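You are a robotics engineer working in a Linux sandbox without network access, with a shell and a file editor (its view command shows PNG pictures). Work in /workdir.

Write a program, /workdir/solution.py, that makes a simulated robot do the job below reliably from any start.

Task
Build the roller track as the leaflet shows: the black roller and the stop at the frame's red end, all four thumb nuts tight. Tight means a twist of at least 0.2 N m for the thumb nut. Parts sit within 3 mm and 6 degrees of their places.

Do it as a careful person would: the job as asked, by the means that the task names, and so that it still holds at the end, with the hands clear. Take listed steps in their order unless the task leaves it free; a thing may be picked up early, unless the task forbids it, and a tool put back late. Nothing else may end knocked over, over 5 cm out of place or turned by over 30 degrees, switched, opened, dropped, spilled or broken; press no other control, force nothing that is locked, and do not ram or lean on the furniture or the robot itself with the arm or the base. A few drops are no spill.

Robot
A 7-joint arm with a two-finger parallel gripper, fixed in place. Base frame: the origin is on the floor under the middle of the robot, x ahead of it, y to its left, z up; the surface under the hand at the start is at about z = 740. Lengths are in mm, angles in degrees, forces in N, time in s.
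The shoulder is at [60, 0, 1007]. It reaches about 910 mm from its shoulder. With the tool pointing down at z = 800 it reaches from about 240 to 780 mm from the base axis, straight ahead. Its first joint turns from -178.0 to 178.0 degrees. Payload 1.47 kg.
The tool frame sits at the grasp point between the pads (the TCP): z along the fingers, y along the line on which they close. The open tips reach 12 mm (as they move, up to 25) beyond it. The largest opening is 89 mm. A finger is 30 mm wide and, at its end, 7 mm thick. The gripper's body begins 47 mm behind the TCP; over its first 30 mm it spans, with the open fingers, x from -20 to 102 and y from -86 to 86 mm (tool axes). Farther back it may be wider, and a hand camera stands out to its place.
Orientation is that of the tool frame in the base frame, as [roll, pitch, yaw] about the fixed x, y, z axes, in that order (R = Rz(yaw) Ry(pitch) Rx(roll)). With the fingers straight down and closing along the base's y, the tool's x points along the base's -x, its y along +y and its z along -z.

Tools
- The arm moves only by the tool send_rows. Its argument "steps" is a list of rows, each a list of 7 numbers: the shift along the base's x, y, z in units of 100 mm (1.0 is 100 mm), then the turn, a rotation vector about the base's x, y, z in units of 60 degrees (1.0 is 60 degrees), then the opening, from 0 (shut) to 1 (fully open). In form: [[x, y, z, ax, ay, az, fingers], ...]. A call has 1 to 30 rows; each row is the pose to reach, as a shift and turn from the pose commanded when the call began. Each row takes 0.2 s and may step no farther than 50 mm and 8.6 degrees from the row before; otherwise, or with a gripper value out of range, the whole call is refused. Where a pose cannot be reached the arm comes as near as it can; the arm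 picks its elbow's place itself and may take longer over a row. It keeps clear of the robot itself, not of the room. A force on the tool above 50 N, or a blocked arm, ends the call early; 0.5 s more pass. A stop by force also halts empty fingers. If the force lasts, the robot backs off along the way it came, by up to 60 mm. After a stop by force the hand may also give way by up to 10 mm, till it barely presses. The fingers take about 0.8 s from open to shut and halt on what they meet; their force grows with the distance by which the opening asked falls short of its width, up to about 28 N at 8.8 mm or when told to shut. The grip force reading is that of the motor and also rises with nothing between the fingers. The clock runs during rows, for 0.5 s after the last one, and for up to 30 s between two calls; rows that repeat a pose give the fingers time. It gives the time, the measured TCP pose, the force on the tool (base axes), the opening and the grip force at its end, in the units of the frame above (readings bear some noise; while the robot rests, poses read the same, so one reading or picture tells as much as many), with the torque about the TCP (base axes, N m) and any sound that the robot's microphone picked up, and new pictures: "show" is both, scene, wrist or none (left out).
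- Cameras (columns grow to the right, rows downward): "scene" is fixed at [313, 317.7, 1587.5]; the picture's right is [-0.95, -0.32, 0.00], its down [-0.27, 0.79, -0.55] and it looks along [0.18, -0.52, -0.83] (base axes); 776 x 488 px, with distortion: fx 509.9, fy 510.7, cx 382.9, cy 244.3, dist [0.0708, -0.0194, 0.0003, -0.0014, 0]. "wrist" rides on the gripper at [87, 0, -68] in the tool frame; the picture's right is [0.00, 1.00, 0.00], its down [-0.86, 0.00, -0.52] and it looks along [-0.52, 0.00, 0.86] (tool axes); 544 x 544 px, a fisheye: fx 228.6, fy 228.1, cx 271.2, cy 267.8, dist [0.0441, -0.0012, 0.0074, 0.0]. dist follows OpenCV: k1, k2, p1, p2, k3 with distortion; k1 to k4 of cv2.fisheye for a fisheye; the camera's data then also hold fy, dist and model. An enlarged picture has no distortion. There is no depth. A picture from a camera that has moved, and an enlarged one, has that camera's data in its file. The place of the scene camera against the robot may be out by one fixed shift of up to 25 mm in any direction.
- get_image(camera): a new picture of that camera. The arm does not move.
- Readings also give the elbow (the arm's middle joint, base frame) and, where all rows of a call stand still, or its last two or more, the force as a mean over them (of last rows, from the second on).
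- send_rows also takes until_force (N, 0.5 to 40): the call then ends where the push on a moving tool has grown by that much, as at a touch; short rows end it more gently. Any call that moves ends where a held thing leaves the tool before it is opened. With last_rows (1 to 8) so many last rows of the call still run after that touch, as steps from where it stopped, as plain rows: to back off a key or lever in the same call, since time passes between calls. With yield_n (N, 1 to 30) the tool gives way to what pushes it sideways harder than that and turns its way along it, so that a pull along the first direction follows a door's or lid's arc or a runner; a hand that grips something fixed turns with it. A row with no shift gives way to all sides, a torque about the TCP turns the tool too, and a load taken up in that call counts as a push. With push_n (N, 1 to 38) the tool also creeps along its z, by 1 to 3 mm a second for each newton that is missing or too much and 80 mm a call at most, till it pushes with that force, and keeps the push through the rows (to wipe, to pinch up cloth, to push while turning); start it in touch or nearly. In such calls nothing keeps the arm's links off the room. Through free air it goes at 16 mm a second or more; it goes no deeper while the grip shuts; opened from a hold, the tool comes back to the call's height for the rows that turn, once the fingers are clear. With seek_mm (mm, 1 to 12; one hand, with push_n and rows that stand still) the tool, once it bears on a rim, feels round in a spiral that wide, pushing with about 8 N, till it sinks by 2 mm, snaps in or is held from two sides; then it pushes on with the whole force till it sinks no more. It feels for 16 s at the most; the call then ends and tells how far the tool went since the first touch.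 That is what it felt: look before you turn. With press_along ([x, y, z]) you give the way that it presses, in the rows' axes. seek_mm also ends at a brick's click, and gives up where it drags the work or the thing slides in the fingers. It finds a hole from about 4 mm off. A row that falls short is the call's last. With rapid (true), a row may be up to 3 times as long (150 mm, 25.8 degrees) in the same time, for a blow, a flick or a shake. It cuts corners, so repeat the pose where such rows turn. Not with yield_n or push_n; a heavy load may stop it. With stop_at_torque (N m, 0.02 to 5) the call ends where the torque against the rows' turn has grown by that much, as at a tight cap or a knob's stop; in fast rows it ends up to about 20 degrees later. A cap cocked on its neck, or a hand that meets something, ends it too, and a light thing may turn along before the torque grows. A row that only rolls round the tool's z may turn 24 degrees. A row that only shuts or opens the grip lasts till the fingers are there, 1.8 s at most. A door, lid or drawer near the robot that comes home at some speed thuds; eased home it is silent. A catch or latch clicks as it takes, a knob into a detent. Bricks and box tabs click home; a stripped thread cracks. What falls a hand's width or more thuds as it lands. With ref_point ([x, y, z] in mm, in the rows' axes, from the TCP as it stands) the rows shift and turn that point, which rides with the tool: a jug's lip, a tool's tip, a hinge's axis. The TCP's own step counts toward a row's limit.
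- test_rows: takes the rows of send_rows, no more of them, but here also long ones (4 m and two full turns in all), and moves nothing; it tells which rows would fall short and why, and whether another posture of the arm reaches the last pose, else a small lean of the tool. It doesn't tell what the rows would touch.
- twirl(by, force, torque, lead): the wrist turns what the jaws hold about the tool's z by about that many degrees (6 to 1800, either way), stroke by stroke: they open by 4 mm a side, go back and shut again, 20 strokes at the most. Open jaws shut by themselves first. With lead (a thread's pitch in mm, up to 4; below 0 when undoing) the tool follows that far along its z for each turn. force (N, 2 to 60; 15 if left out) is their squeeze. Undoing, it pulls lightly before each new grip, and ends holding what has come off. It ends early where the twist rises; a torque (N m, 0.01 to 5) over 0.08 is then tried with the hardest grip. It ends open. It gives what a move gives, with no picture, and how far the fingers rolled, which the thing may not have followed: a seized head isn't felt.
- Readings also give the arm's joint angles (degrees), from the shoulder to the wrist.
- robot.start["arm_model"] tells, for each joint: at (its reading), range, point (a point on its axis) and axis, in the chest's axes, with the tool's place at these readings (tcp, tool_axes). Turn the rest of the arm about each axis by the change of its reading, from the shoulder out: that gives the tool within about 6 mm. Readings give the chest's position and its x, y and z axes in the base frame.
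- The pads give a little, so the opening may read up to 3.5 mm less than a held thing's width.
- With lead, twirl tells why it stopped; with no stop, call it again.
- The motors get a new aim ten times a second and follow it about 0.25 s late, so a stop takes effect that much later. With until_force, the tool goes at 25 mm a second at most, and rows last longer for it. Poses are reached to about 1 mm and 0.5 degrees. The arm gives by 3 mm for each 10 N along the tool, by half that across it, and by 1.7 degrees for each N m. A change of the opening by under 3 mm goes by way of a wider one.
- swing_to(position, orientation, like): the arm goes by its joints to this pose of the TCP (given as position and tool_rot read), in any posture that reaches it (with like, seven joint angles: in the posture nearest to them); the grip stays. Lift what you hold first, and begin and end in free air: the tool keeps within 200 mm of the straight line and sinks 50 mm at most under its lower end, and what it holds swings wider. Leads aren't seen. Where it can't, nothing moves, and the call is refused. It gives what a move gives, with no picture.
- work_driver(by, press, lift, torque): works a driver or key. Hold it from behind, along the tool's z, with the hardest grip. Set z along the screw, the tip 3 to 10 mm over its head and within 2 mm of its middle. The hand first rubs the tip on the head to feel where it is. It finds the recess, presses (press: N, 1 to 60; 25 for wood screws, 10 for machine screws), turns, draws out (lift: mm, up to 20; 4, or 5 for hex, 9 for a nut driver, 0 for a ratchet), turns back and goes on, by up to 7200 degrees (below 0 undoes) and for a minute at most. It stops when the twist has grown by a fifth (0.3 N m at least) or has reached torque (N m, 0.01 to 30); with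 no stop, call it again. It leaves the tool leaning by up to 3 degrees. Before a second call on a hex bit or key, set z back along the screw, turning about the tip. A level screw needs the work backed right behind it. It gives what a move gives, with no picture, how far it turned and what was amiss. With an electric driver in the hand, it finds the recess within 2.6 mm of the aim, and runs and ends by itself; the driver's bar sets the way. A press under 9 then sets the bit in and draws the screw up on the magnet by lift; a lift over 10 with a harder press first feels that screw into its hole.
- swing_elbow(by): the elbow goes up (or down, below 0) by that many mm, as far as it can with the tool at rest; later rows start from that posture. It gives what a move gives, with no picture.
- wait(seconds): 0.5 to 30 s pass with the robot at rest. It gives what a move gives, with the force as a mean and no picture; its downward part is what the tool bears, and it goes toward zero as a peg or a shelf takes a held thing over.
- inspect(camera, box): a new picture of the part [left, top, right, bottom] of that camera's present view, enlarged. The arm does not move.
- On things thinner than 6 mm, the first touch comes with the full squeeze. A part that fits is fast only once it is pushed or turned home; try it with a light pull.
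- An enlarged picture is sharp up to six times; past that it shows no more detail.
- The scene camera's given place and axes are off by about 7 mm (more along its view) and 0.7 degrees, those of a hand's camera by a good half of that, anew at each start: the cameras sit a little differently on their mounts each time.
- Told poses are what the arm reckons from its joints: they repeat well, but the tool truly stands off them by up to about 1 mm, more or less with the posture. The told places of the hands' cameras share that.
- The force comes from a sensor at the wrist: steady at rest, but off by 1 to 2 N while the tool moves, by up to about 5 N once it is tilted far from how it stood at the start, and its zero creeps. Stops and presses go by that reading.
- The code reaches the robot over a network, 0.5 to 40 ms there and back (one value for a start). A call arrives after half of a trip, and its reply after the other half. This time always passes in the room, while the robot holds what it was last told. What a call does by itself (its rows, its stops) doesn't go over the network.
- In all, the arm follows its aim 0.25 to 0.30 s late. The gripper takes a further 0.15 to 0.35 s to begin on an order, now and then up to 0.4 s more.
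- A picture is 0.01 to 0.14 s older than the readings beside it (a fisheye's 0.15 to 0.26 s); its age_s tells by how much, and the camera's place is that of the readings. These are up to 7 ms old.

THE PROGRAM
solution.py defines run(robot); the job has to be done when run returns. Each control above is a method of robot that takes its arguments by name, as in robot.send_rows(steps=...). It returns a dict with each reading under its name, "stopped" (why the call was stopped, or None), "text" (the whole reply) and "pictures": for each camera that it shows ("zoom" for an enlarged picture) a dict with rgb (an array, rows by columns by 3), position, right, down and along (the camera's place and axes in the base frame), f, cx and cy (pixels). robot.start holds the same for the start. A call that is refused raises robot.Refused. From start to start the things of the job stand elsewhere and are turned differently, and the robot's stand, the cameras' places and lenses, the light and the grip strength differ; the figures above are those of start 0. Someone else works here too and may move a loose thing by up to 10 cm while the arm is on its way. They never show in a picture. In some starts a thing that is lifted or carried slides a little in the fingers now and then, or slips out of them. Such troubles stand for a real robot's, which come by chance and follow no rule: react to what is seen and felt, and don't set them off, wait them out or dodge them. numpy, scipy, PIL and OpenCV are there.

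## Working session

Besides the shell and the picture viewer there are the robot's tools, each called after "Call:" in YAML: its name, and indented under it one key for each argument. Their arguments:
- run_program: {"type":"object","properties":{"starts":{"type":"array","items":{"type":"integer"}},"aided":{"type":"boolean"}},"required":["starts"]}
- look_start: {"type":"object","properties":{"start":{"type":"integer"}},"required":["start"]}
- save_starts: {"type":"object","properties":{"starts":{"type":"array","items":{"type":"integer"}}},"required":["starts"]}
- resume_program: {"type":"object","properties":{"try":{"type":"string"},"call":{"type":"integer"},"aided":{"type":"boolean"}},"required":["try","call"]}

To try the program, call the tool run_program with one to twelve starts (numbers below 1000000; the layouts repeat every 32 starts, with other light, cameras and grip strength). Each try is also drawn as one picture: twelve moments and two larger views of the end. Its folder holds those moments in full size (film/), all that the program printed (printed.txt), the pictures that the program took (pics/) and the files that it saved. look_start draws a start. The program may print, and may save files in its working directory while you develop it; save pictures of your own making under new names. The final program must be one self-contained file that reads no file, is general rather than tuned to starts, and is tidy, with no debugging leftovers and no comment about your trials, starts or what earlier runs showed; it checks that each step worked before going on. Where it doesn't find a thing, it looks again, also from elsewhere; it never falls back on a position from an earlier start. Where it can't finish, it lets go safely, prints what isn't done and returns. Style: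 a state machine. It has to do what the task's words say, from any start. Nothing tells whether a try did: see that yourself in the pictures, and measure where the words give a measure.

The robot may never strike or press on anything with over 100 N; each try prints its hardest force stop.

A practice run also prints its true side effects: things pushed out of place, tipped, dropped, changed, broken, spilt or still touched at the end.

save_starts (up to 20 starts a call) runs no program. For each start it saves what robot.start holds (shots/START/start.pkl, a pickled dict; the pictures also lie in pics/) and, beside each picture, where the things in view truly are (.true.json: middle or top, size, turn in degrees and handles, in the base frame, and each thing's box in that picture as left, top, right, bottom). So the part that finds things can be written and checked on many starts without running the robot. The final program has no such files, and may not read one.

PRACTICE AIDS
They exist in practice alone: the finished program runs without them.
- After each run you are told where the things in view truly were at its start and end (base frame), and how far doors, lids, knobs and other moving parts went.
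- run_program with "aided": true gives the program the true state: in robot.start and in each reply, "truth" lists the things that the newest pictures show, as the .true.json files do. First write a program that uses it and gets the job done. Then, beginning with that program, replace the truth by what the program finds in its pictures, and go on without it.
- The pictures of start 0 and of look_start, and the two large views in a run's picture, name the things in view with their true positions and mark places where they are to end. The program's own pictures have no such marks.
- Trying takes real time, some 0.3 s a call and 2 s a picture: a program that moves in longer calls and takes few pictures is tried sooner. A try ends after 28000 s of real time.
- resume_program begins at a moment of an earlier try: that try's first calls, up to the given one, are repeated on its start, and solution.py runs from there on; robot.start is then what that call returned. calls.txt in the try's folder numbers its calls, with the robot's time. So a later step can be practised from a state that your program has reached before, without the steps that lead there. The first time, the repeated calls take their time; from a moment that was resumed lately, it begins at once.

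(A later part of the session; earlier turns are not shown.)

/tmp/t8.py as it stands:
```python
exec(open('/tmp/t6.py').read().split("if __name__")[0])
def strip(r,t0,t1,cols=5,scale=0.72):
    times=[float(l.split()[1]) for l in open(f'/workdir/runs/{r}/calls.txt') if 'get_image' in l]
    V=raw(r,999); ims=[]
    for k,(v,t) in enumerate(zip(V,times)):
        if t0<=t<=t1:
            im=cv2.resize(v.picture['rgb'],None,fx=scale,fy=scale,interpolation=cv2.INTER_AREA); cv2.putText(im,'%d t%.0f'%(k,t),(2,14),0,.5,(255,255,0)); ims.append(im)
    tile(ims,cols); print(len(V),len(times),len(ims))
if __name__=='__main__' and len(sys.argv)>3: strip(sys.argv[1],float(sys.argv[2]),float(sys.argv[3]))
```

Call:
run_program:
  starts: [1012,1013,1014,1015,1016,1017,1018,1019,1020,1021,1022,1023]

```text
start 1012: the program ran to its end; ended at 871 s after 529 calls; force stops 0; side effects: none; picture: runs/028_start1012/film.png
truly, at the start (base frame, mm): track frame middle [630.0, 189.0, 773.0], turned -39.0 degrees; steel roller middle [330.0, 341.0, 763.0], turned 42.0 degrees; steel roller middle [370.0, 376.0, 763.0], turned 42.0 degrees; steel roller middle [449.0, 447.0, 763.0], turned 42.0 degrees; steel roller middle [489.0, 482.0, 763.0], turned 42.0 degrees; steel roller middle [529.0, 517.0, 763.0], turned 42.0 degrees; steel roller middle [568.0, 552.0, 763.0], turned 42.0 degrees; brake roller middle [410.0, 412.0, 763.0], turned 42.0 degrees; end stop middle [898.0, -95.0, 774.0], turned -35.0 degrees; guide rail middle [741.0, -62.0, 750.0], turned 45.0 degrees; guide rail middle [804.0, -84.0, 750.0], turned 46.0 degrees; thumb nut middle [410.0, 179.0, 755.0], turned 39.0 degrees; thumb nut middle [544.0, 5.0, 755.0], turned 76.0 degrees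; thumb nut middle [612.0, -36.0, 755.0], turned -30.0 degrees; thumb nut middle [562.0, -95.0, 755.0], turned 100.0 degrees
truly, at the end (base frame, mm): track frame middle [630.0, 189.0, 773.0], turned -39.0 degrees; steel roller middle [542.0, 262.0, 781.0], turned -39.0 degrees; steel roller middle [507.0, 288.0, 781.0], turned -39.0 degrees; steel roller middle [576.0, 233.0, 781.0], turned -39.0 degrees; steel roller middle [611.0, 206.0, 781.0], turned -39.0 degrees; steel roller middle [644.0, 178.0, 781.0], turned -39.0 degrees; steel roller middle [678.0, 150.0, 781.0], turned -39.0 degrees; brake roller middle [713.0, 122.0, 781.0], turned -39.0 degrees; end stop middle [748.0, 95.0, 797.0], turned -39.0 degrees; guide rail middle [686.0, 263.0, 800.0], turned -39.0 degrees; guide rail middle [570.0, 120.0, 800.0], turned 141.0 degrees; thumb nut middle [773.0, 197.0, 809.0], turned 3.0 degrees; thumb nut middle [602.0, 335.0, 809.0], turned 82.0 degrees; thumb nut middle [481.0, 185.0, 809.0], turned -34.0 degrees; thumb nut middle [653.0, 47.0, 809.0], turned 90.0 degrees; roller rack middle [449.0, 446.0, 755.0], turned 42.0 degrees

start 1013: the program ran to its end; ended at 841 s after 498 calls; force stops 0; side effects: none; picture: runs/028_start1013/film.png
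truly, at the start (base frame, mm): track frame middle [625.0, 231.0, 773.0], turned -44.0 degrees; steel roller middle [300.0, 390.0, 763.0], turned 48.0 degrees; steel roller middle [336.0, 429.0, 763.0], turned 48.0 degrees; steel roller middle [407.0, 508.0, 763.0], turned 48.0 degrees; steel roller middle [443.0, 547.0, 763.0], turned 48.0 degrees; steel roller middle [478.0, 586.0, 763.0], turned 48.0 degrees; steel roller middle [514.0, 625.0, 763.0], turned 48.0 degrees; brake roller middle [371.0, 469.0, 763.0], turned 48.0 degrees; end stop middle [863.0, -87.0, 774.0], turned -17.0 degrees; guide rail middle [757.0, 25.0, 750.0], turned 47.0 degrees; guide rail middle [791.0, -31.0, 750.0], turned 45.0 degrees; thumb nut middle [428.0, 116.0, 755.0], turned -116.0 degrees; thumb nut middle [583.0, 53.0, 755.0], turned -54.0 degrees; thumb nut middle [552.0, 93.0, 755.0], turned 121.0 degrees; thumb nut middle [559.0, -11.0, 755.0], turned -149.0 degrees
truly, at the end (base frame, mm): track frame middle [625.0, 231.0, 773.0], turned -44.0 degrees; steel roller middle [544.0, 311.0, 781.0], turned -44.0 degrees; steel roller middle [513.0, 341.0, 781.0], turned -44.0 degrees; steel roller middle [576.0, 280.0, 781.0], turned -44.0 degrees; steel roller middle [608.0, 249.0, 781.0], turned -44.0 degrees; steel roller middle [639.0, 218.0, 781.0], turned -44.0 degrees; steel roller middle [670.0, 187.0, 781.0], turned -44.0 degrees; brake roller middle [702.0, 157.0, 781.0], turned -44.0 degrees; end stop middle [733.0, 126.0, 797.0], turned -44.0 degrees; guide rail middle [688.0, 299.0, 800.0], turned -44.0 degrees; guide rail middle [559.0, 168.0, 800.0], turned 136.0 degrees; thumb nut middle [769.0, 225.0, 809.0], turned -145.0 degrees; thumb nut middle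 [477.0, 242.0, 809.0], turned -121.0 degrees; thumb nut middle [635.0, 88.0, 809.0], turned 35.0 degrees; thumb nut middle [611.0, 379.0, 809.0], turned -149.0 degrees; roller rack middle [406.0, 506.0, 755.0], turned 48.0 degrees

start 1014: the program ran to its end; ended at 863 s after 512 calls; force stops 0; side effects: none; picture: runs/028_start1014/film.png
truly, at the start (base frame, mm): track frame middle [572.0, 240.0, 773.0], turned -49.0 degrees; steel roller middle [166.0, 362.0, 763.0], turned 41.0 degrees; steel roller middle [205.0, 397.0, 763.0], turned 41.0 degrees; steel roller middle [285.0, 467.0, 763.0], turned 41.0 degrees; steel roller middle [325.0, 502.0, 763.0], turned 41.0 degrees; steel roller middle [365.0, 537.0, 763.0], turned 41.0 degrees; steel roller middle [405.0, 572.0, 763.0], turned 41.0 degrees; brake roller middle [245.0, 432.0, 763.0], turned 41.0 degrees; end stop middle [827.0, -36.0, 774.0], turned -33.0 degrees; guide rail middle [709.0, 49.0, 750.0], turned 41.0 degrees; guide rail middle [736.0, -22.0, 750.0], turned 45.0 degrees; thumb nut middle [320.0, 189.0, 755.0], turned 34.0 degrees; thumb nut middle [452.0, 48.0, 755.0], turned 178.0 degrees; thumb nut middle [419.0, 139.0, 755.0], turned -157.0 degrees; thumb nut middle [529.0, 41.0, 755.0], turned -63.0 degrees; roller rack middle [285.0, 467.0, 755.0], turned 41.0 degrees
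truly, at the end (base frame, mm): track frame middle [572.0, 239.0, 773.0], turned -49.0 degrees; steel roller middle [499.0, 325.0, 781.0], turned -49.0 degrees; steel roller middle [527.0, 292.0, 781.0], turned -49.0 degrees; steel roller middle [469.0, 359.0, 781.0], turned -49.0 degrees; steel roller middle [556.0, 259.0, 781.0], turned -49.0 degrees; steel roller middle [584.0, 225.0, 781.0], turned -49.0 degrees; steel roller middle [613.0, 192.0, 781.0], turned -49.0 degrees; brake roller middle [641.0, 158.0, 781.0], turned -49.0 degrees; end stop middle [671.0, 125.0, 797.0], turned -49.0 degrees; guide rail middle [640.0, 301.0, 800.0], turned -49.0 degrees; guide rail middle [501.0, 182.0, 800.0], turned 131.0 degrees; thumb nut middle [714.0, 221.0, 809.0], turned -5.0 degrees; thumb nut middle [569.0, 96.0, 809.0], turned 156.0 degrees; thumb nut middle [571.0, 388.0, 809.0], turned -166.0 degrees; thumb nut middle [425.0, 262.0, 809.0], turned 18.0 degrees; roller rack middle [284.0, 466.0, 755.0], turned 41.0 degrees

start 1015: the program ran to its end; ended at 901 s after 529 calls; force stops 0; side effects: none; picture: runs/028_start1015/film.png
truly, at the start (base frame, mm): track frame middle [702.0, 205.0, 773.0], turned -47.0 degrees; steel roller middle [242.0, 326.0, 763.0], turned 28.0 degrees; steel roller middle [289.0, 351.0, 763.0], turned 28.0 degrees; steel roller middle [382.0, 400.0, 763.0], turned 28.0 degrees; steel roller middle [429.0, 425.0, 763.0], turned 28.0 degrees; steel roller middle [476.0, 450.0, 763.0], turned 28.0 degrees; steel roller middle [523.0, 474.0, 763.0], turned 28.0 degrees; brake roller middle [335.0, 376.0, 763.0], turned 28.0 degrees; end stop middle [877.0, -153.0, 774.0], turned -32.0 degrees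; guide rail middle [824.0, 17.0, 750.0], turned 46.0 degrees; guide rail middle [842.0, -57.0, 750.0], turned 45.0 degrees; thumb nut middle [440.0, 205.0, 755.0], turned -19.0 degrees; thumb nut middle [519.0, 132.0, 755.0], turned -18.0 degrees; thumb nut middle [647.0, 46.0, 755.0], turned 158.0 degrees; thumb nut middle [586.0, 95.0, 755.0], turned -176.0 degrees; roller rack middle [382.0, 400.0, 755.0], turned 28.0 degrees
truly, at the end (base frame, mm): track frame middle [702.0, 205.0, 773.0], turned -47.0 degrees; steel roller middle [626.0, 289.0, 781.0], turned -47.0 degrees; steel roller middle [656.0, 257.0, 781.0], turned -48.0 degrees; steel roller middle [596.0, 321.0, 781.0], turned -47.0 degrees; steel roller middle [686.0, 224.0, 781.0], turned -47.0 degrees; steel roller middle [715.0, 192.0, 781.0], turned -47.0 degrees; steel roller middle [746.0, 160.0, 781.0], turned -48.0 degrees; brake roller middle [775.0, 127.0, 781.0], turned -47.0 degrees; end stop middle [806.0, 95.0, 797.0], turned -47.0 degrees; guide rail middle [768.0, 270.0, 800.0], turned -47.0 degrees; guide rail middle [633.0, 145.0, 800.0], turned 132.0 degrees; thumb nut middle [845.0, 191.0, 809.0], turned -64.0 degrees; thumb nut middle [696.0, 353.0, 809.0], turned -36.0 degrees; thumb nut middle [555.0, 223.0, 809.0], turned 105.0 degrees; thumb nut middle [704.0, 61.0, 809.0], turned 158.0 degrees; roller rack middle [381.0, 400.0, 755.0], turned 28.0 degrees

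start 1016: the program ran to its end; ended at 832 s after 470 calls; force stops 0; side effects: none; picture: runs/028_start1016/film.png
truly, at the start (base frame, mm): track frame middle [545.0, -282.0, 773.0], turned -91.0 degrees; steel roller middle [346.0, 81.0, 763.0], turned -4.0 degrees; steel roller middle [398.0, 78.0, 763.0], turned -4.0 degrees; steel roller middle [504.0, 71.0, 763.0], turned -4.0 degrees; steel roller middle [557.0, 68.0, 763.0], turned -4.0 degrees; steel roller middle [610.0, 65.0, 763.0], turned -4.0 degrees; steel roller middle [663.0, 62.0, 763.0], turned -4.0 degrees; brake roller middle [451.0, 75.0, 763.0], turned -4.0 degrees; end stop middle [613.0, -650.0, 774.0], turned -97.0 degrees; guide rail middle [429.0, -525.0, 750.0], turned -1.0 degrees; guide rail middle [455.0, -586.0, 750.0], turned 0.0 degrees; thumb nut middle [371.0, -159.0, 755.0], turned 152.0 degrees; thumb nut middle [370.0, -284.0, 755.0], turned -13.0 degrees; thumb nut middle [337.0, -388.0, 755.0], turned -154.0 degrees; thumb nut middle [369.0, -443.0, 755.0], turned 138.0 degrees
truly, at the end (base frame, mm): track frame middle [545.0, -282.0, 773.0], turned -91.0 degrees; steel roller middle [547.0, -168.0, 781.0], turned -91.0 degrees; steel roller middle [546.0, -212.0, 781.0], turned -91.0 degrees; steel roller middle [547.0, -125.0, 781.0], turned -91.0 degrees; steel roller middle [546.0, -256.0, 781.0], turned -91.0 degrees; steel roller middle [545.0, -300.0, 781.0], turned -91.0 degrees; steel roller middle [545.0, -345.0, 781.0], turned -91.0 degrees; brake roller middle [545.0, -389.0, 781.0], turned -91.0 degrees; end stop middle [543.0, -433.0, 797.0], turned -91.0 degrees; guide rail middle [637.0, -281.0, 800.0], turned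 -91.0 degrees; guide rail middle [453.0, -278.0, 800.0], turned 89.0 degrees; thumb nut middle [640.0, -390.0, 809.0], turned 118.0 degrees; thumb nut middle [642.0, -170.0, 809.0], turned -18.0 degrees; thumb nut middle [448.0, -388.0, 809.0], turned -176.0 degrees; thumb nut middle [450.0, -168.0, 809.0], turned 146.0 degrees; roller rack middle [504.0, 71.0, 755.0], turned -4.0 degrees
Setback at far rail: the fingers met something on the way to the part.

start 1017: the program ran to its end; ended at 1052 s after 550 calls; force stops 0; side effects: none; picture: runs/028_start1017/film.png
truly, at the start (base frame, mm): track frame middle [577.0, 253.0, 773.0], turned -47.0 degrees; steel roller middle [213.0, 305.0, 763.0], turned 49.0 degrees; steel roller middle [248.0, 345.0, 763.0], turned 49.0 degrees; steel roller middle [318.0, 425.0, 763.0], turned 49.0 degrees; steel roller middle [353.0, 465.0, 763.0], turned 49.0 degrees; steel roller middle [388.0, 504.0, 763.0], turned 49.0 degrees; steel roller middle [423.0, 544.0, 763.0], turned 49.0 degrees; brake roller middle [283.0, 385.0, 763.0], turned 49.0 degrees; end stop middle [779.0, -102.0, 774.0], turned -39.0 degrees; guide rail middle [715.0, 51.0, 750.0], turned 41.0 degrees; guide rail middle [736.0, -22.0, 750.0], turned 45.0 degrees; thumb nut middle [387.0, 187.0, 755.0], turned -112.0 degrees; thumb nut middle [316.0, 201.0, 755.0], turned 37.0 degrees; thumb nut middle [421.0, 100.0, 755.0], turned 168.0 degrees; thumb nut middle [512.0, 40.0, 755.0], turned -110.0 degrees; roller rack middle [317.0, 424.0, 755.0], turned 49.0 degrees
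truly, at the end (base frame, mm): track frame middle [576.0, 253.0, 773.0], turned -47.0 degrees; steel roller middle [499.0, 336.0, 781.0], turned -47.0 degrees; steel roller middle [529.0, 304.0, 781.0], turned -47.0 degrees; steel roller middle [469.0, 368.0, 781.0], turned -47.0 degrees; steel roller middle [559.0, 272.0, 781.0], turned -47.0 degrees; steel roller middle [590.0, 240.0, 781.0], turned -47.0 degrees; steel roller middle [619.0, 207.0, 781.0], turned -47.0 degrees; brake roller middle [651.0, 175.0, 781.0], turned -47.0 degrees; end stop middle [681.0, 143.0, 797.0], turned -47.0 degrees; guide rail middle [642.0, 318.0, 800.0], turned -47.0 degrees; guide rail middle [508.0, 192.0, 800.0], turned 133.0 degrees; thumb nut middle [580.0, 109.0, 809.0], turned -155.0 degrees; thumb nut middle [720.0, 241.0, 809.0], turned 115.0 degrees; thumb nut middle [569.0, 401.0, 809.0], turned 170.0 degrees; thumb nut middle [429.0, 269.0, 809.0], turned -93.0 degrees; roller rack middle [317.0, 424.0, 755.0], turned 49.0 degrees
Setback at thumb nut on the far rail at the red end: the fingers didn't close on the part.

start 1018: the program ran to its end; ended at 820 s after 465 calls; force stops 0; side effects: none; picture: runs/028_start1018/film.png
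truly, at the start (base frame, mm): track frame middle [502.0, -297.0, 773.0], turned -90.0 degrees; steel roller middle [321.0, 28.0, 763.0], turned -1.0 degrees; steel roller middle [374.0, 27.0, 763.0], turned -1.0 degrees; steel roller middle [480.0, 25.0, 763.0], turned -1.0 degrees; steel roller middle [533.0, 24.0, 763.0], turned -1.0 degrees; steel roller middle [586.0, 23.0, 763.0], turned -1.0 degrees; steel roller middle [639.0, 22.0, 763.0], turned -1.0 degrees; brake roller middle [427.0, 26.0, 763.0], turned -1.0 degrees; end stop middle [448.0, -669.0, 774.0], turned -79.0 degrees; guide rail middle [484.0, -516.0, 750.0], turned -3.0 degrees; guide rail middle [455.0, -586.0, 750.0], turned 0.0 degrees; thumb nut middle [345.0, -304.0, 755.0], turned 1.0 degrees; thumb nut middle [349.0, -126.0, 755.0], turned 94.0 degrees; thumb nut middle [355.0, -431.0, 755.0], turned -88.0 degrees; thumb nut middle [310.0, -399.0, 755.0], turned 82.0 degrees; roller rack middle [479.0, 25.0, 755.0], turned -1.0 degrees
truly, at the end (base frame, mm): track frame middle [502.0, -297.0, 773.0], turned -90.0 degrees; steel roller middle [503.0, -139.0, 781.0], turned -90.0 degrees; steel roller middle [503.0, -183.0, 781.0], turned -90.0 degrees; steel roller middle [503.0, -227.0, 781.0], turned -90.0 degrees; steel roller middle [502.0, -271.0, 781.0], turned -90.0 degrees; steel roller middle [503.0, -315.0, 781.0], turned -90.0 degrees; steel roller middle [502.0, -359.0, 781.0], turned -90.0 degrees; brake roller middle [502.0, -404.0, 781.0], turned -90.0 degrees; end stop middle [503.0, -448.0, 797.0], turned -90.0 degrees; guide rail middle [594.0, -295.0, 800.0], turned -90.0 degrees; guide rail middle [410.0, -293.0, 800.0], turned 90.0 degrees; thumb nut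 middle [598.0, -184.0, 809.0], turned 1.0 degrees; thumb nut middle [598.0, -404.0, 809.0], turned 57.0 degrees; thumb nut middle [406.0, -183.0, 809.0], turned 10.0 degrees; thumb nut middle [406.0, -403.0, 809.0], turned 64.0 degrees; roller rack middle [479.0, 25.0, 755.0], turned -1.0 degrees

start 1019: the program ran to its end; ended at 871 s after 509 calls; force stops 0; side effects: none; picture: runs/028_start1019/film.png
truly, at the start (base frame, mm): track frame middle [613.0, 287.0, 773.0], turned -48.0 degrees; steel roller middle [215.0, 445.0, 763.0], turned 32.0 degrees; steel roller middle [260.0, 473.0, 763.0], turned 32.0 degrees; steel roller middle [349.0, 530.0, 763.0], turned 32.0 degrees; steel roller middle [394.0, 559.0, 763.0], turned 32.0 degrees; steel roller middle [439.0, 587.0, 763.0], turned 32.0 degrees; steel roller middle [483.0, 616.0, 763.0], turned 32.0 degrees; brake roller middle [304.0, 502.0, 763.0], turned 32.0 degrees; end stop middle [845.0, -32.0, 774.0], turned -50.0 degrees; guide rail middle [713.0, 35.0, 750.0], turned -134.0 degrees; guide rail middle [772.0, 13.0, 750.0], turned 45.0 degrees; thumb nut middle [339.0, 290.0, 755.0], turned 38.0 degrees; thumb nut middle [446.0, 183.0, 755.0], turned -7.0 degrees; thumb nut middle [550.0, 50.0, 755.0], turned -125.0 degrees; thumb nut middle [592.0, 11.0, 755.0], turned -50.0 degrees
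truly, at the end (base frame, mm): track frame middle [613.0, 287.0, 773.0], turned -48.0 degrees; steel roller middle [508.0, 404.0, 781.0], turned -48.0 degrees; steel roller middle [537.0, 372.0, 781.0], turned -48.0 degrees; steel roller middle [567.0, 339.0, 781.0], turned -48.0 degrees; steel roller middle [595.0, 306.0, 781.0], turned -48.0 degrees; steel roller middle [655.0, 240.0, 781.0], turned -48.0 degrees; steel roller middle [626.0, 274.0, 781.0], turned -48.0 degrees; brake roller middle [685.0, 207.0, 781.0], turned -48.0 degrees; end stop middle [715.0, 175.0, 797.0], turned -48.0 degrees; guide rail middle [679.0, 351.0, 800.0], turned -48.0 degrees; guide rail middle [543.0, 227.0, 800.0], turned 132.0 degrees; thumb nut middle [756.0, 272.0, 809.0], turned -15.0 degrees; thumb nut middle [608.0, 435.0, 809.0], turned -31.0 degrees; thumb nut middle [613.0, 143.0, 809.0], turned -147.0 degrees; thumb nut middle [466.0, 306.0, 809.0], turned -39.0 degrees; roller rack middle [351.0, 531.0, 755.0], turned 32.0 degrees
Setback at far rail: stopped in row 2: the held thing left the tool; the commanded pose is now the measured one.

start 1020: the program ran to its end; ended at 800 s after 469 calls; force stops 0; side effects: none; picture: runs/028_start1020/film.png
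truly, at the start (base frame, mm): track frame middle [588.0, 255.0, 773.0], turned -46.0 degrees; steel roller middle [209.0, 433.0, 763.0], turned 34.0 degrees; steel roller middle [253.0, 462.0, 763.0], turned 34.0 degrees; steel roller middle [341.0, 521.0, 763.0], turned 34.0 degrees; steel roller middle [385.0, 551.0, 763.0], turned 34.0 degrees; steel roller middle [429.0, 580.0, 763.0], turned 34.0 degrees; steel roller middle [473.0, 610.0, 763.0], turned 34.0 degrees; brake roller middle [297.0, 492.0, 763.0], turned 34.0 degrees; end stop middle [853.0, -21.0, 774.0], turned -64.0 degrees; guide rail middle [742.0, 62.0, 750.0], turned 45.0 degrees; guide rail middle [772.0, 13.0, 750.0], turned 45.0 degrees; thumb nut middle [361.0, 255.0, 755.0], turned -25.0 degrees; thumb nut middle [409.0, 151.0, 755.0], turned -89.0 degrees; thumb nut middle [504.0, 63.0, 755.0], turned -61.0 degrees; thumb nut middle [570.0, 3.0, 755.0], turned 8.0 degrees; roller rack middle [340.0, 521.0, 755.0], turned 34.0 degrees
truly, at the end (base frame, mm): track frame middle [588.0, 255.0, 773.0], turned -46.0 degrees; steel roller middle [480.0, 370.0, 781.0], turned -46.0 degrees; steel roller middle [510.0, 338.0, 781.0], turned -46.0 degrees; steel roller middle [540.0, 306.0, 781.0], turned -46.0 degrees; steel roller middle [570.0, 274.0, 781.0], turned -46.0 degrees; steel roller middle [601.0, 242.0, 781.0], turned -46.0 degrees; steel roller middle [631.0, 210.0, 781.0], turned -46.0 degrees; brake roller middle [662.0, 178.0, 781.0], turned -46.0 degrees; end stop middle [693.0, 146.0, 797.0], turned -46.0 degrees; guide rail middle [653.0, 321.0, 800.0], turned -47.0 degrees; guide rail middle [520.0, 194.0, 800.0], turned 133.0 degrees; thumb nut middle [579.0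, 403.0, 809.0], turned -58.0 degrees; thumb nut middle [731.0, 244.0, 809.0], turned -132.0 degrees; thumb nut middle [592.0, 111.0, 809.0], turned -89.0 degrees; thumb nut middle [440.0, 271.0, 809.0], turned 2.0 degrees; roller rack middle [340.0, 521.0, 755.0], turned 34.0 degrees

start 1021: the program ran to its end; ended at 557 s after 243 calls; force stops 0; side effects: none; picture: runs/028_start1021/film.png
truly, at the start (base frame, mm): track frame middle [627.0, 256.0, 773.0], turned -51.0 degrees; steel roller middle [287.0, 380.0, 763.0], turned 41.0 degrees; steel roller middle [327.0, 415.0, 763.0], turned 41.0 degrees; steel roller middle [407.0, 484.0, 763.0], turned 41.0 degrees; steel roller middle [447.0, 519.0, 763.0], turned 41.0 degrees; steel roller middle [487.0, 554.0, 763.0], turned 41.0 degrees; steel roller middle [527.0, 589.0, 763.0], turned 41.0 degrees; brake roller middle [367.0, 450.0, 763.0], turned 41.0 degrees; end stop middle [916.0, -55.0, 774.0], turned -24.0 degrees; guide rail middle [745.0, 26.0, 750.0], turned 49.0 degrees; guide rail middle [809.0, -21.0, 750.0], turned 46.0 degrees; thumb nut middle [403.0, 228.0, 755.0], turned 143.0 degrees; thumb nut middle [500.0, 87.0, 755.0], turned 63.0 degrees; thumb nut middle [433.0, 77.0, 755.0], turned -174.0 degrees; thumb nut middle [527.0, 46.0, 755.0], turned 49.0 degrees; roller rack middle [406.0, 484.0, 755.0], turned 41.0 degrees
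truly, at the end (base frame, mm): track frame middle [627.0, 256.0, 773.0], turned -51.0 degrees; steel roller middle [557.0, 345.0, 781.0], turned -51.0 degrees; steel roller middle [584.0, 311.0, 781.0], turned -51.0 degrees; steel roller middle [529.0, 378.0, 781.0], turned -51.0 degrees; brake roller middle [694.0, 173.0, 781.0], turned -51.0 degrees; end stop middle [942.0, -68.0, 774.0], turned -26.0 degrees; guide rail middle [745.0, 26.0, 750.0], turned 49.0 degrees; guide rail middle [809.0, -21.0, 750.0], turned 46.0 degrees; thumb nut middle [500.0, 87.0, 755.0], turned 63.0 degrees; thumb nut middle [433.0, 77.0, 755.0], turned -174.0 degrees; thumb nut middle [527.0, 46.0, 755.0], turned 49.0 degrees; stop holder middle [941.0, -67.0, 753.0], turned -26.0 degrees
Setback at stop in slot 8: the fingers didn't close on the part.
Setback at stop in slot 8: the fingers didn't close on the part.
Setback at stop in slot 8: the fingers didn't close on the part.
Setback at stop in slot 8: no part is in sight that the hand can take.
Setback at stop in slot 8: no part is in sight that the hand can take.
Setback at stop in slot 8: no part is in sight that the hand can take.
Setback at stop in slot 8: no part is in sight that the hand can take.
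Setback at stop in slot 8: no part is in sight that the hand can take.
Setback at stop in slot 8: no part is in sight that the hand can take.
Setback at stop in slot 8: no part is in sight that the hand can take.
Setback at stop in slot 8: no part is in sight that the hand can take.
Setback at stop in slot 8: no part is in sight that the hand can take.
Setback at stop in slot 8: no part is in sight that the hand can take.
Not done: stop in slot 8.
Not done: far rail.
Not done: near rail.
Not done: thumb nut on the far rail at the red end.
Not done: thumb nut on the far rail at the plain end.
Not done: thumb nut on the near rail at the red end.
Not done: thumb nut on the near rail at the plain end.

start 1022: the program ran to its end; ended at 832 s after 471 calls; force stops 0; side effects: none; picture: runs/028_start1022/film.png
truly, at the start (base frame, mm): track frame middle [471.0, -233.0, 773.0], turned -93.0 degrees; steel roller middle [322.0, 112.0, 763.0], turned 3.0 degrees; steel roller middle [375.0, 115.0, 763.0], turned 3.0 degrees; steel roller middle [481.0, 121.0, 763.0], turned 3.0 degrees; steel roller middle [533.0, 125.0, 763.0], turned 3.0 degrees; steel roller middle [586.0, 128.0, 763.0], turned 3.0 degrees; steel roller middle [639.0, 131.0, 763.0], turned 3.0 degrees; brake roller middle [428.0, 118.0, 763.0], turned 3.0 degrees; end stop middle [563.0, -608.0, 774.0], turned -81.0 degrees; guide rail middle [401.0, -461.0, 750.0], turned 2.0 degrees; guide rail middle [398.0, -537.0, 750.0], turned -2.0 degrees; thumb nut middle [282.0, -52.0, 755.0], turned -115.0 degrees; thumb nut middle [296.0, -220.0, 755.0], turned -48.0 degrees; thumb nut middle [280.0, -307.0, 755.0], turned -139.0 degrees; thumb nut middle [295.0, -365.0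, 755.0], turned 109.0 degrees
truly, at the end (base frame, mm): track frame middle [472.0, -233.0, 773.0], turned -93.0 degrees; steel roller middle [478.0, -119.0, 781.0], turned -93.0 degrees; steel roller middle [476.0, -163.0, 781.0], turned -93.0 degrees; steel roller middle [480.0, -75.0, 781.0], turned -93.0 degrees; steel roller middle [472.0, -207.0, 781.0], turned -93.0 degrees; steel roller middle [471.0, -252.0, 781.0], turned -93.0 degrees; steel roller middle [468.0, -296.0, 781.0], turned -93.0 degrees; brake roller middle [465.0, -340.0, 781.0], turned -93.0 degrees; end stop middle [464.0, -384.0, 797.0], turned -93.0 degrees; guide rail middle [564.0, -235.0, 800.0], turned -93.0 degrees; guide rail middle [380.0, -225.0, 800.0], turned 87.0 degrees; thumb nut middle [562.0, -344.0, 809.0], turned -165.0 degrees; thumb nut middle [573.0, -125.0, 809.0], turned -65.0 degrees; thumb nut middle [370.0, -334.0, 809.0], turned -161.0 degrees; thumb nut middle [382.0, -115.0, 809.0], turned 102.0 degrees; roller rack middle [480.0, 121.0, 755.0], turned 4.0 degrees
Setback at near rail: stopped in row 1: the held thing left the tool; the commanded pose is now the measured one.

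start 1023: the program ran to its end; ended at 1023 s after 508 calls; force stops 0; side effects: none; picture: runs/028_start1023/film.png
truly, at the start (base frame, mm): track frame middle [561.0, 250.0, 773.0], turned -38.0 degrees; steel roller middle [219.0, 441.0, 763.0], turned 33.0 degrees; steel roller middle [263.0, 470.0, 763.0], turned 33.0 degrees; steel roller middle [352.0, 528.0, 763.0], turned 33.0 degrees; steel roller middle [396.0, 557.0, 763.0], turned 33.0 degrees; steel roller middle [441.0, 586.0, 763.0], turned 33.0 degrees; steel roller middle [485.0, 615.0, 763.0], turned 33.0 degrees; brake roller middle [308.0, 499.0, 763.0], turned 33.0 degrees; end stop middle [866.0, -3.0, 774.0], turned -24.0 degrees; guide rail middle [728.0, 80.0, 750.0], turned 41.0 degrees; guide rail middle [775.0, 31.0, 750.0], turned 45.0 degrees; thumb nut middle [259.0, 294.0, 755.0], turned -26.0 degrees; thumb nut middle [400.0, 150.0, 755.0], turned -131.0 degrees; thumb nut middle [433.0, 102.0, 755.0], turned -60.0 degrees; thumb nut middle [532.0, 42.0, 755.0], turned -19.0 degrees
truly, at the end (base frame, mm): track frame middle [561.0, 250.0, 773.0], turned -38.0 degrees; steel roller middle [437.0, 347.0, 781.0], turned 142.0 degrees; steel roller middle [471.0, 320.0, 781.0], turned -38.0 degrees; steel roller middle [506.0, 294.0, 781.0], turned -38.0 degrees; steel roller middle [541.0, 267.0, 781.0], turned -38.0 degrees; steel roller middle [577.0, 239.0, 781.0], turned -38.0 degrees; steel roller middle [610.0, 211.0, 781.0], turned -38.0 degrees; brake roller middle [646.0, 184.0, 781.0], turned -38.0 degrees; end stop middle [680.0, 157.0, 797.0], turned -38.0 degrees; guide rail middle [616.0, 324.0, 800.0], turned -38.0 degrees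; guide rail middle [502.0, 179.0, 800.0], turned 142.0 degrees; thumb nut middle [704.0, 260.0, 809.0], turned -93.0 degrees; thumb nut middle [531.0, 395.0, 809.0], turned -152.0 degrees; thumb nut middle [586.0, 109.0, 809.0], turned -140.0 degrees; thumb nut middle [413.0, 244.0, 809.0], turned -22.0 degrees; roller rack middle [351.0, 527.0, 755.0], turned 33.0 degrees
Setback at steel roller in slot 1: stopped in row 7: the held thing left the tool; the commanded pose is now the measured one.
Setback at thumb nut on the near rail at the red end: the fingers didn't close on the part.
```

```bash
cd /workdir; cp solution.py /tmp/solution_028.py; awk '$2>205 && $2<300' runs/028_start1021/calls.txt | tr '\n' ';' | cut -c1-2500; python3 /tmp/t8.py 028_start1021 195 300
```

```text
131 207.2 s send_rows;132 209.4 s send_rows;133 210.9 s send_rows;134 212.1 s send_rows;135 213.6 s send_rows;136 216.3 s send_rows;137 216.4 s get_image;138 222.2 s send_rows;139 222.2 s get_image;140 225.0 s send_rows;141 227.2 s send_rows;142 228.7 s send_rows;143 229.9 s send_rows;144 231.4 s send_rows;145 236.0 s send_rows;146 236.0 s get_image;147 243.4 s send_rows;148 243.4 s get_image;149 250.4 s send_rows;150 250.4 s get_image;151 257.2 s send_rows;152 257.2 s get_image;153 264.7 s send_rows;154 264.7 s get_image;155 271.4 s send_rows;156 273.5 s send_rows;157 274.8 s send_rows;158 276.1 s send_rows;159 277.6 s send_rows;160 281.2 s send_rows;161 281.2 s get_image;162 288.8 s send_rows;163 288.8 s get_image;164 297.8 s send_rows;165 297.8 s get_image;
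75 75 13
```

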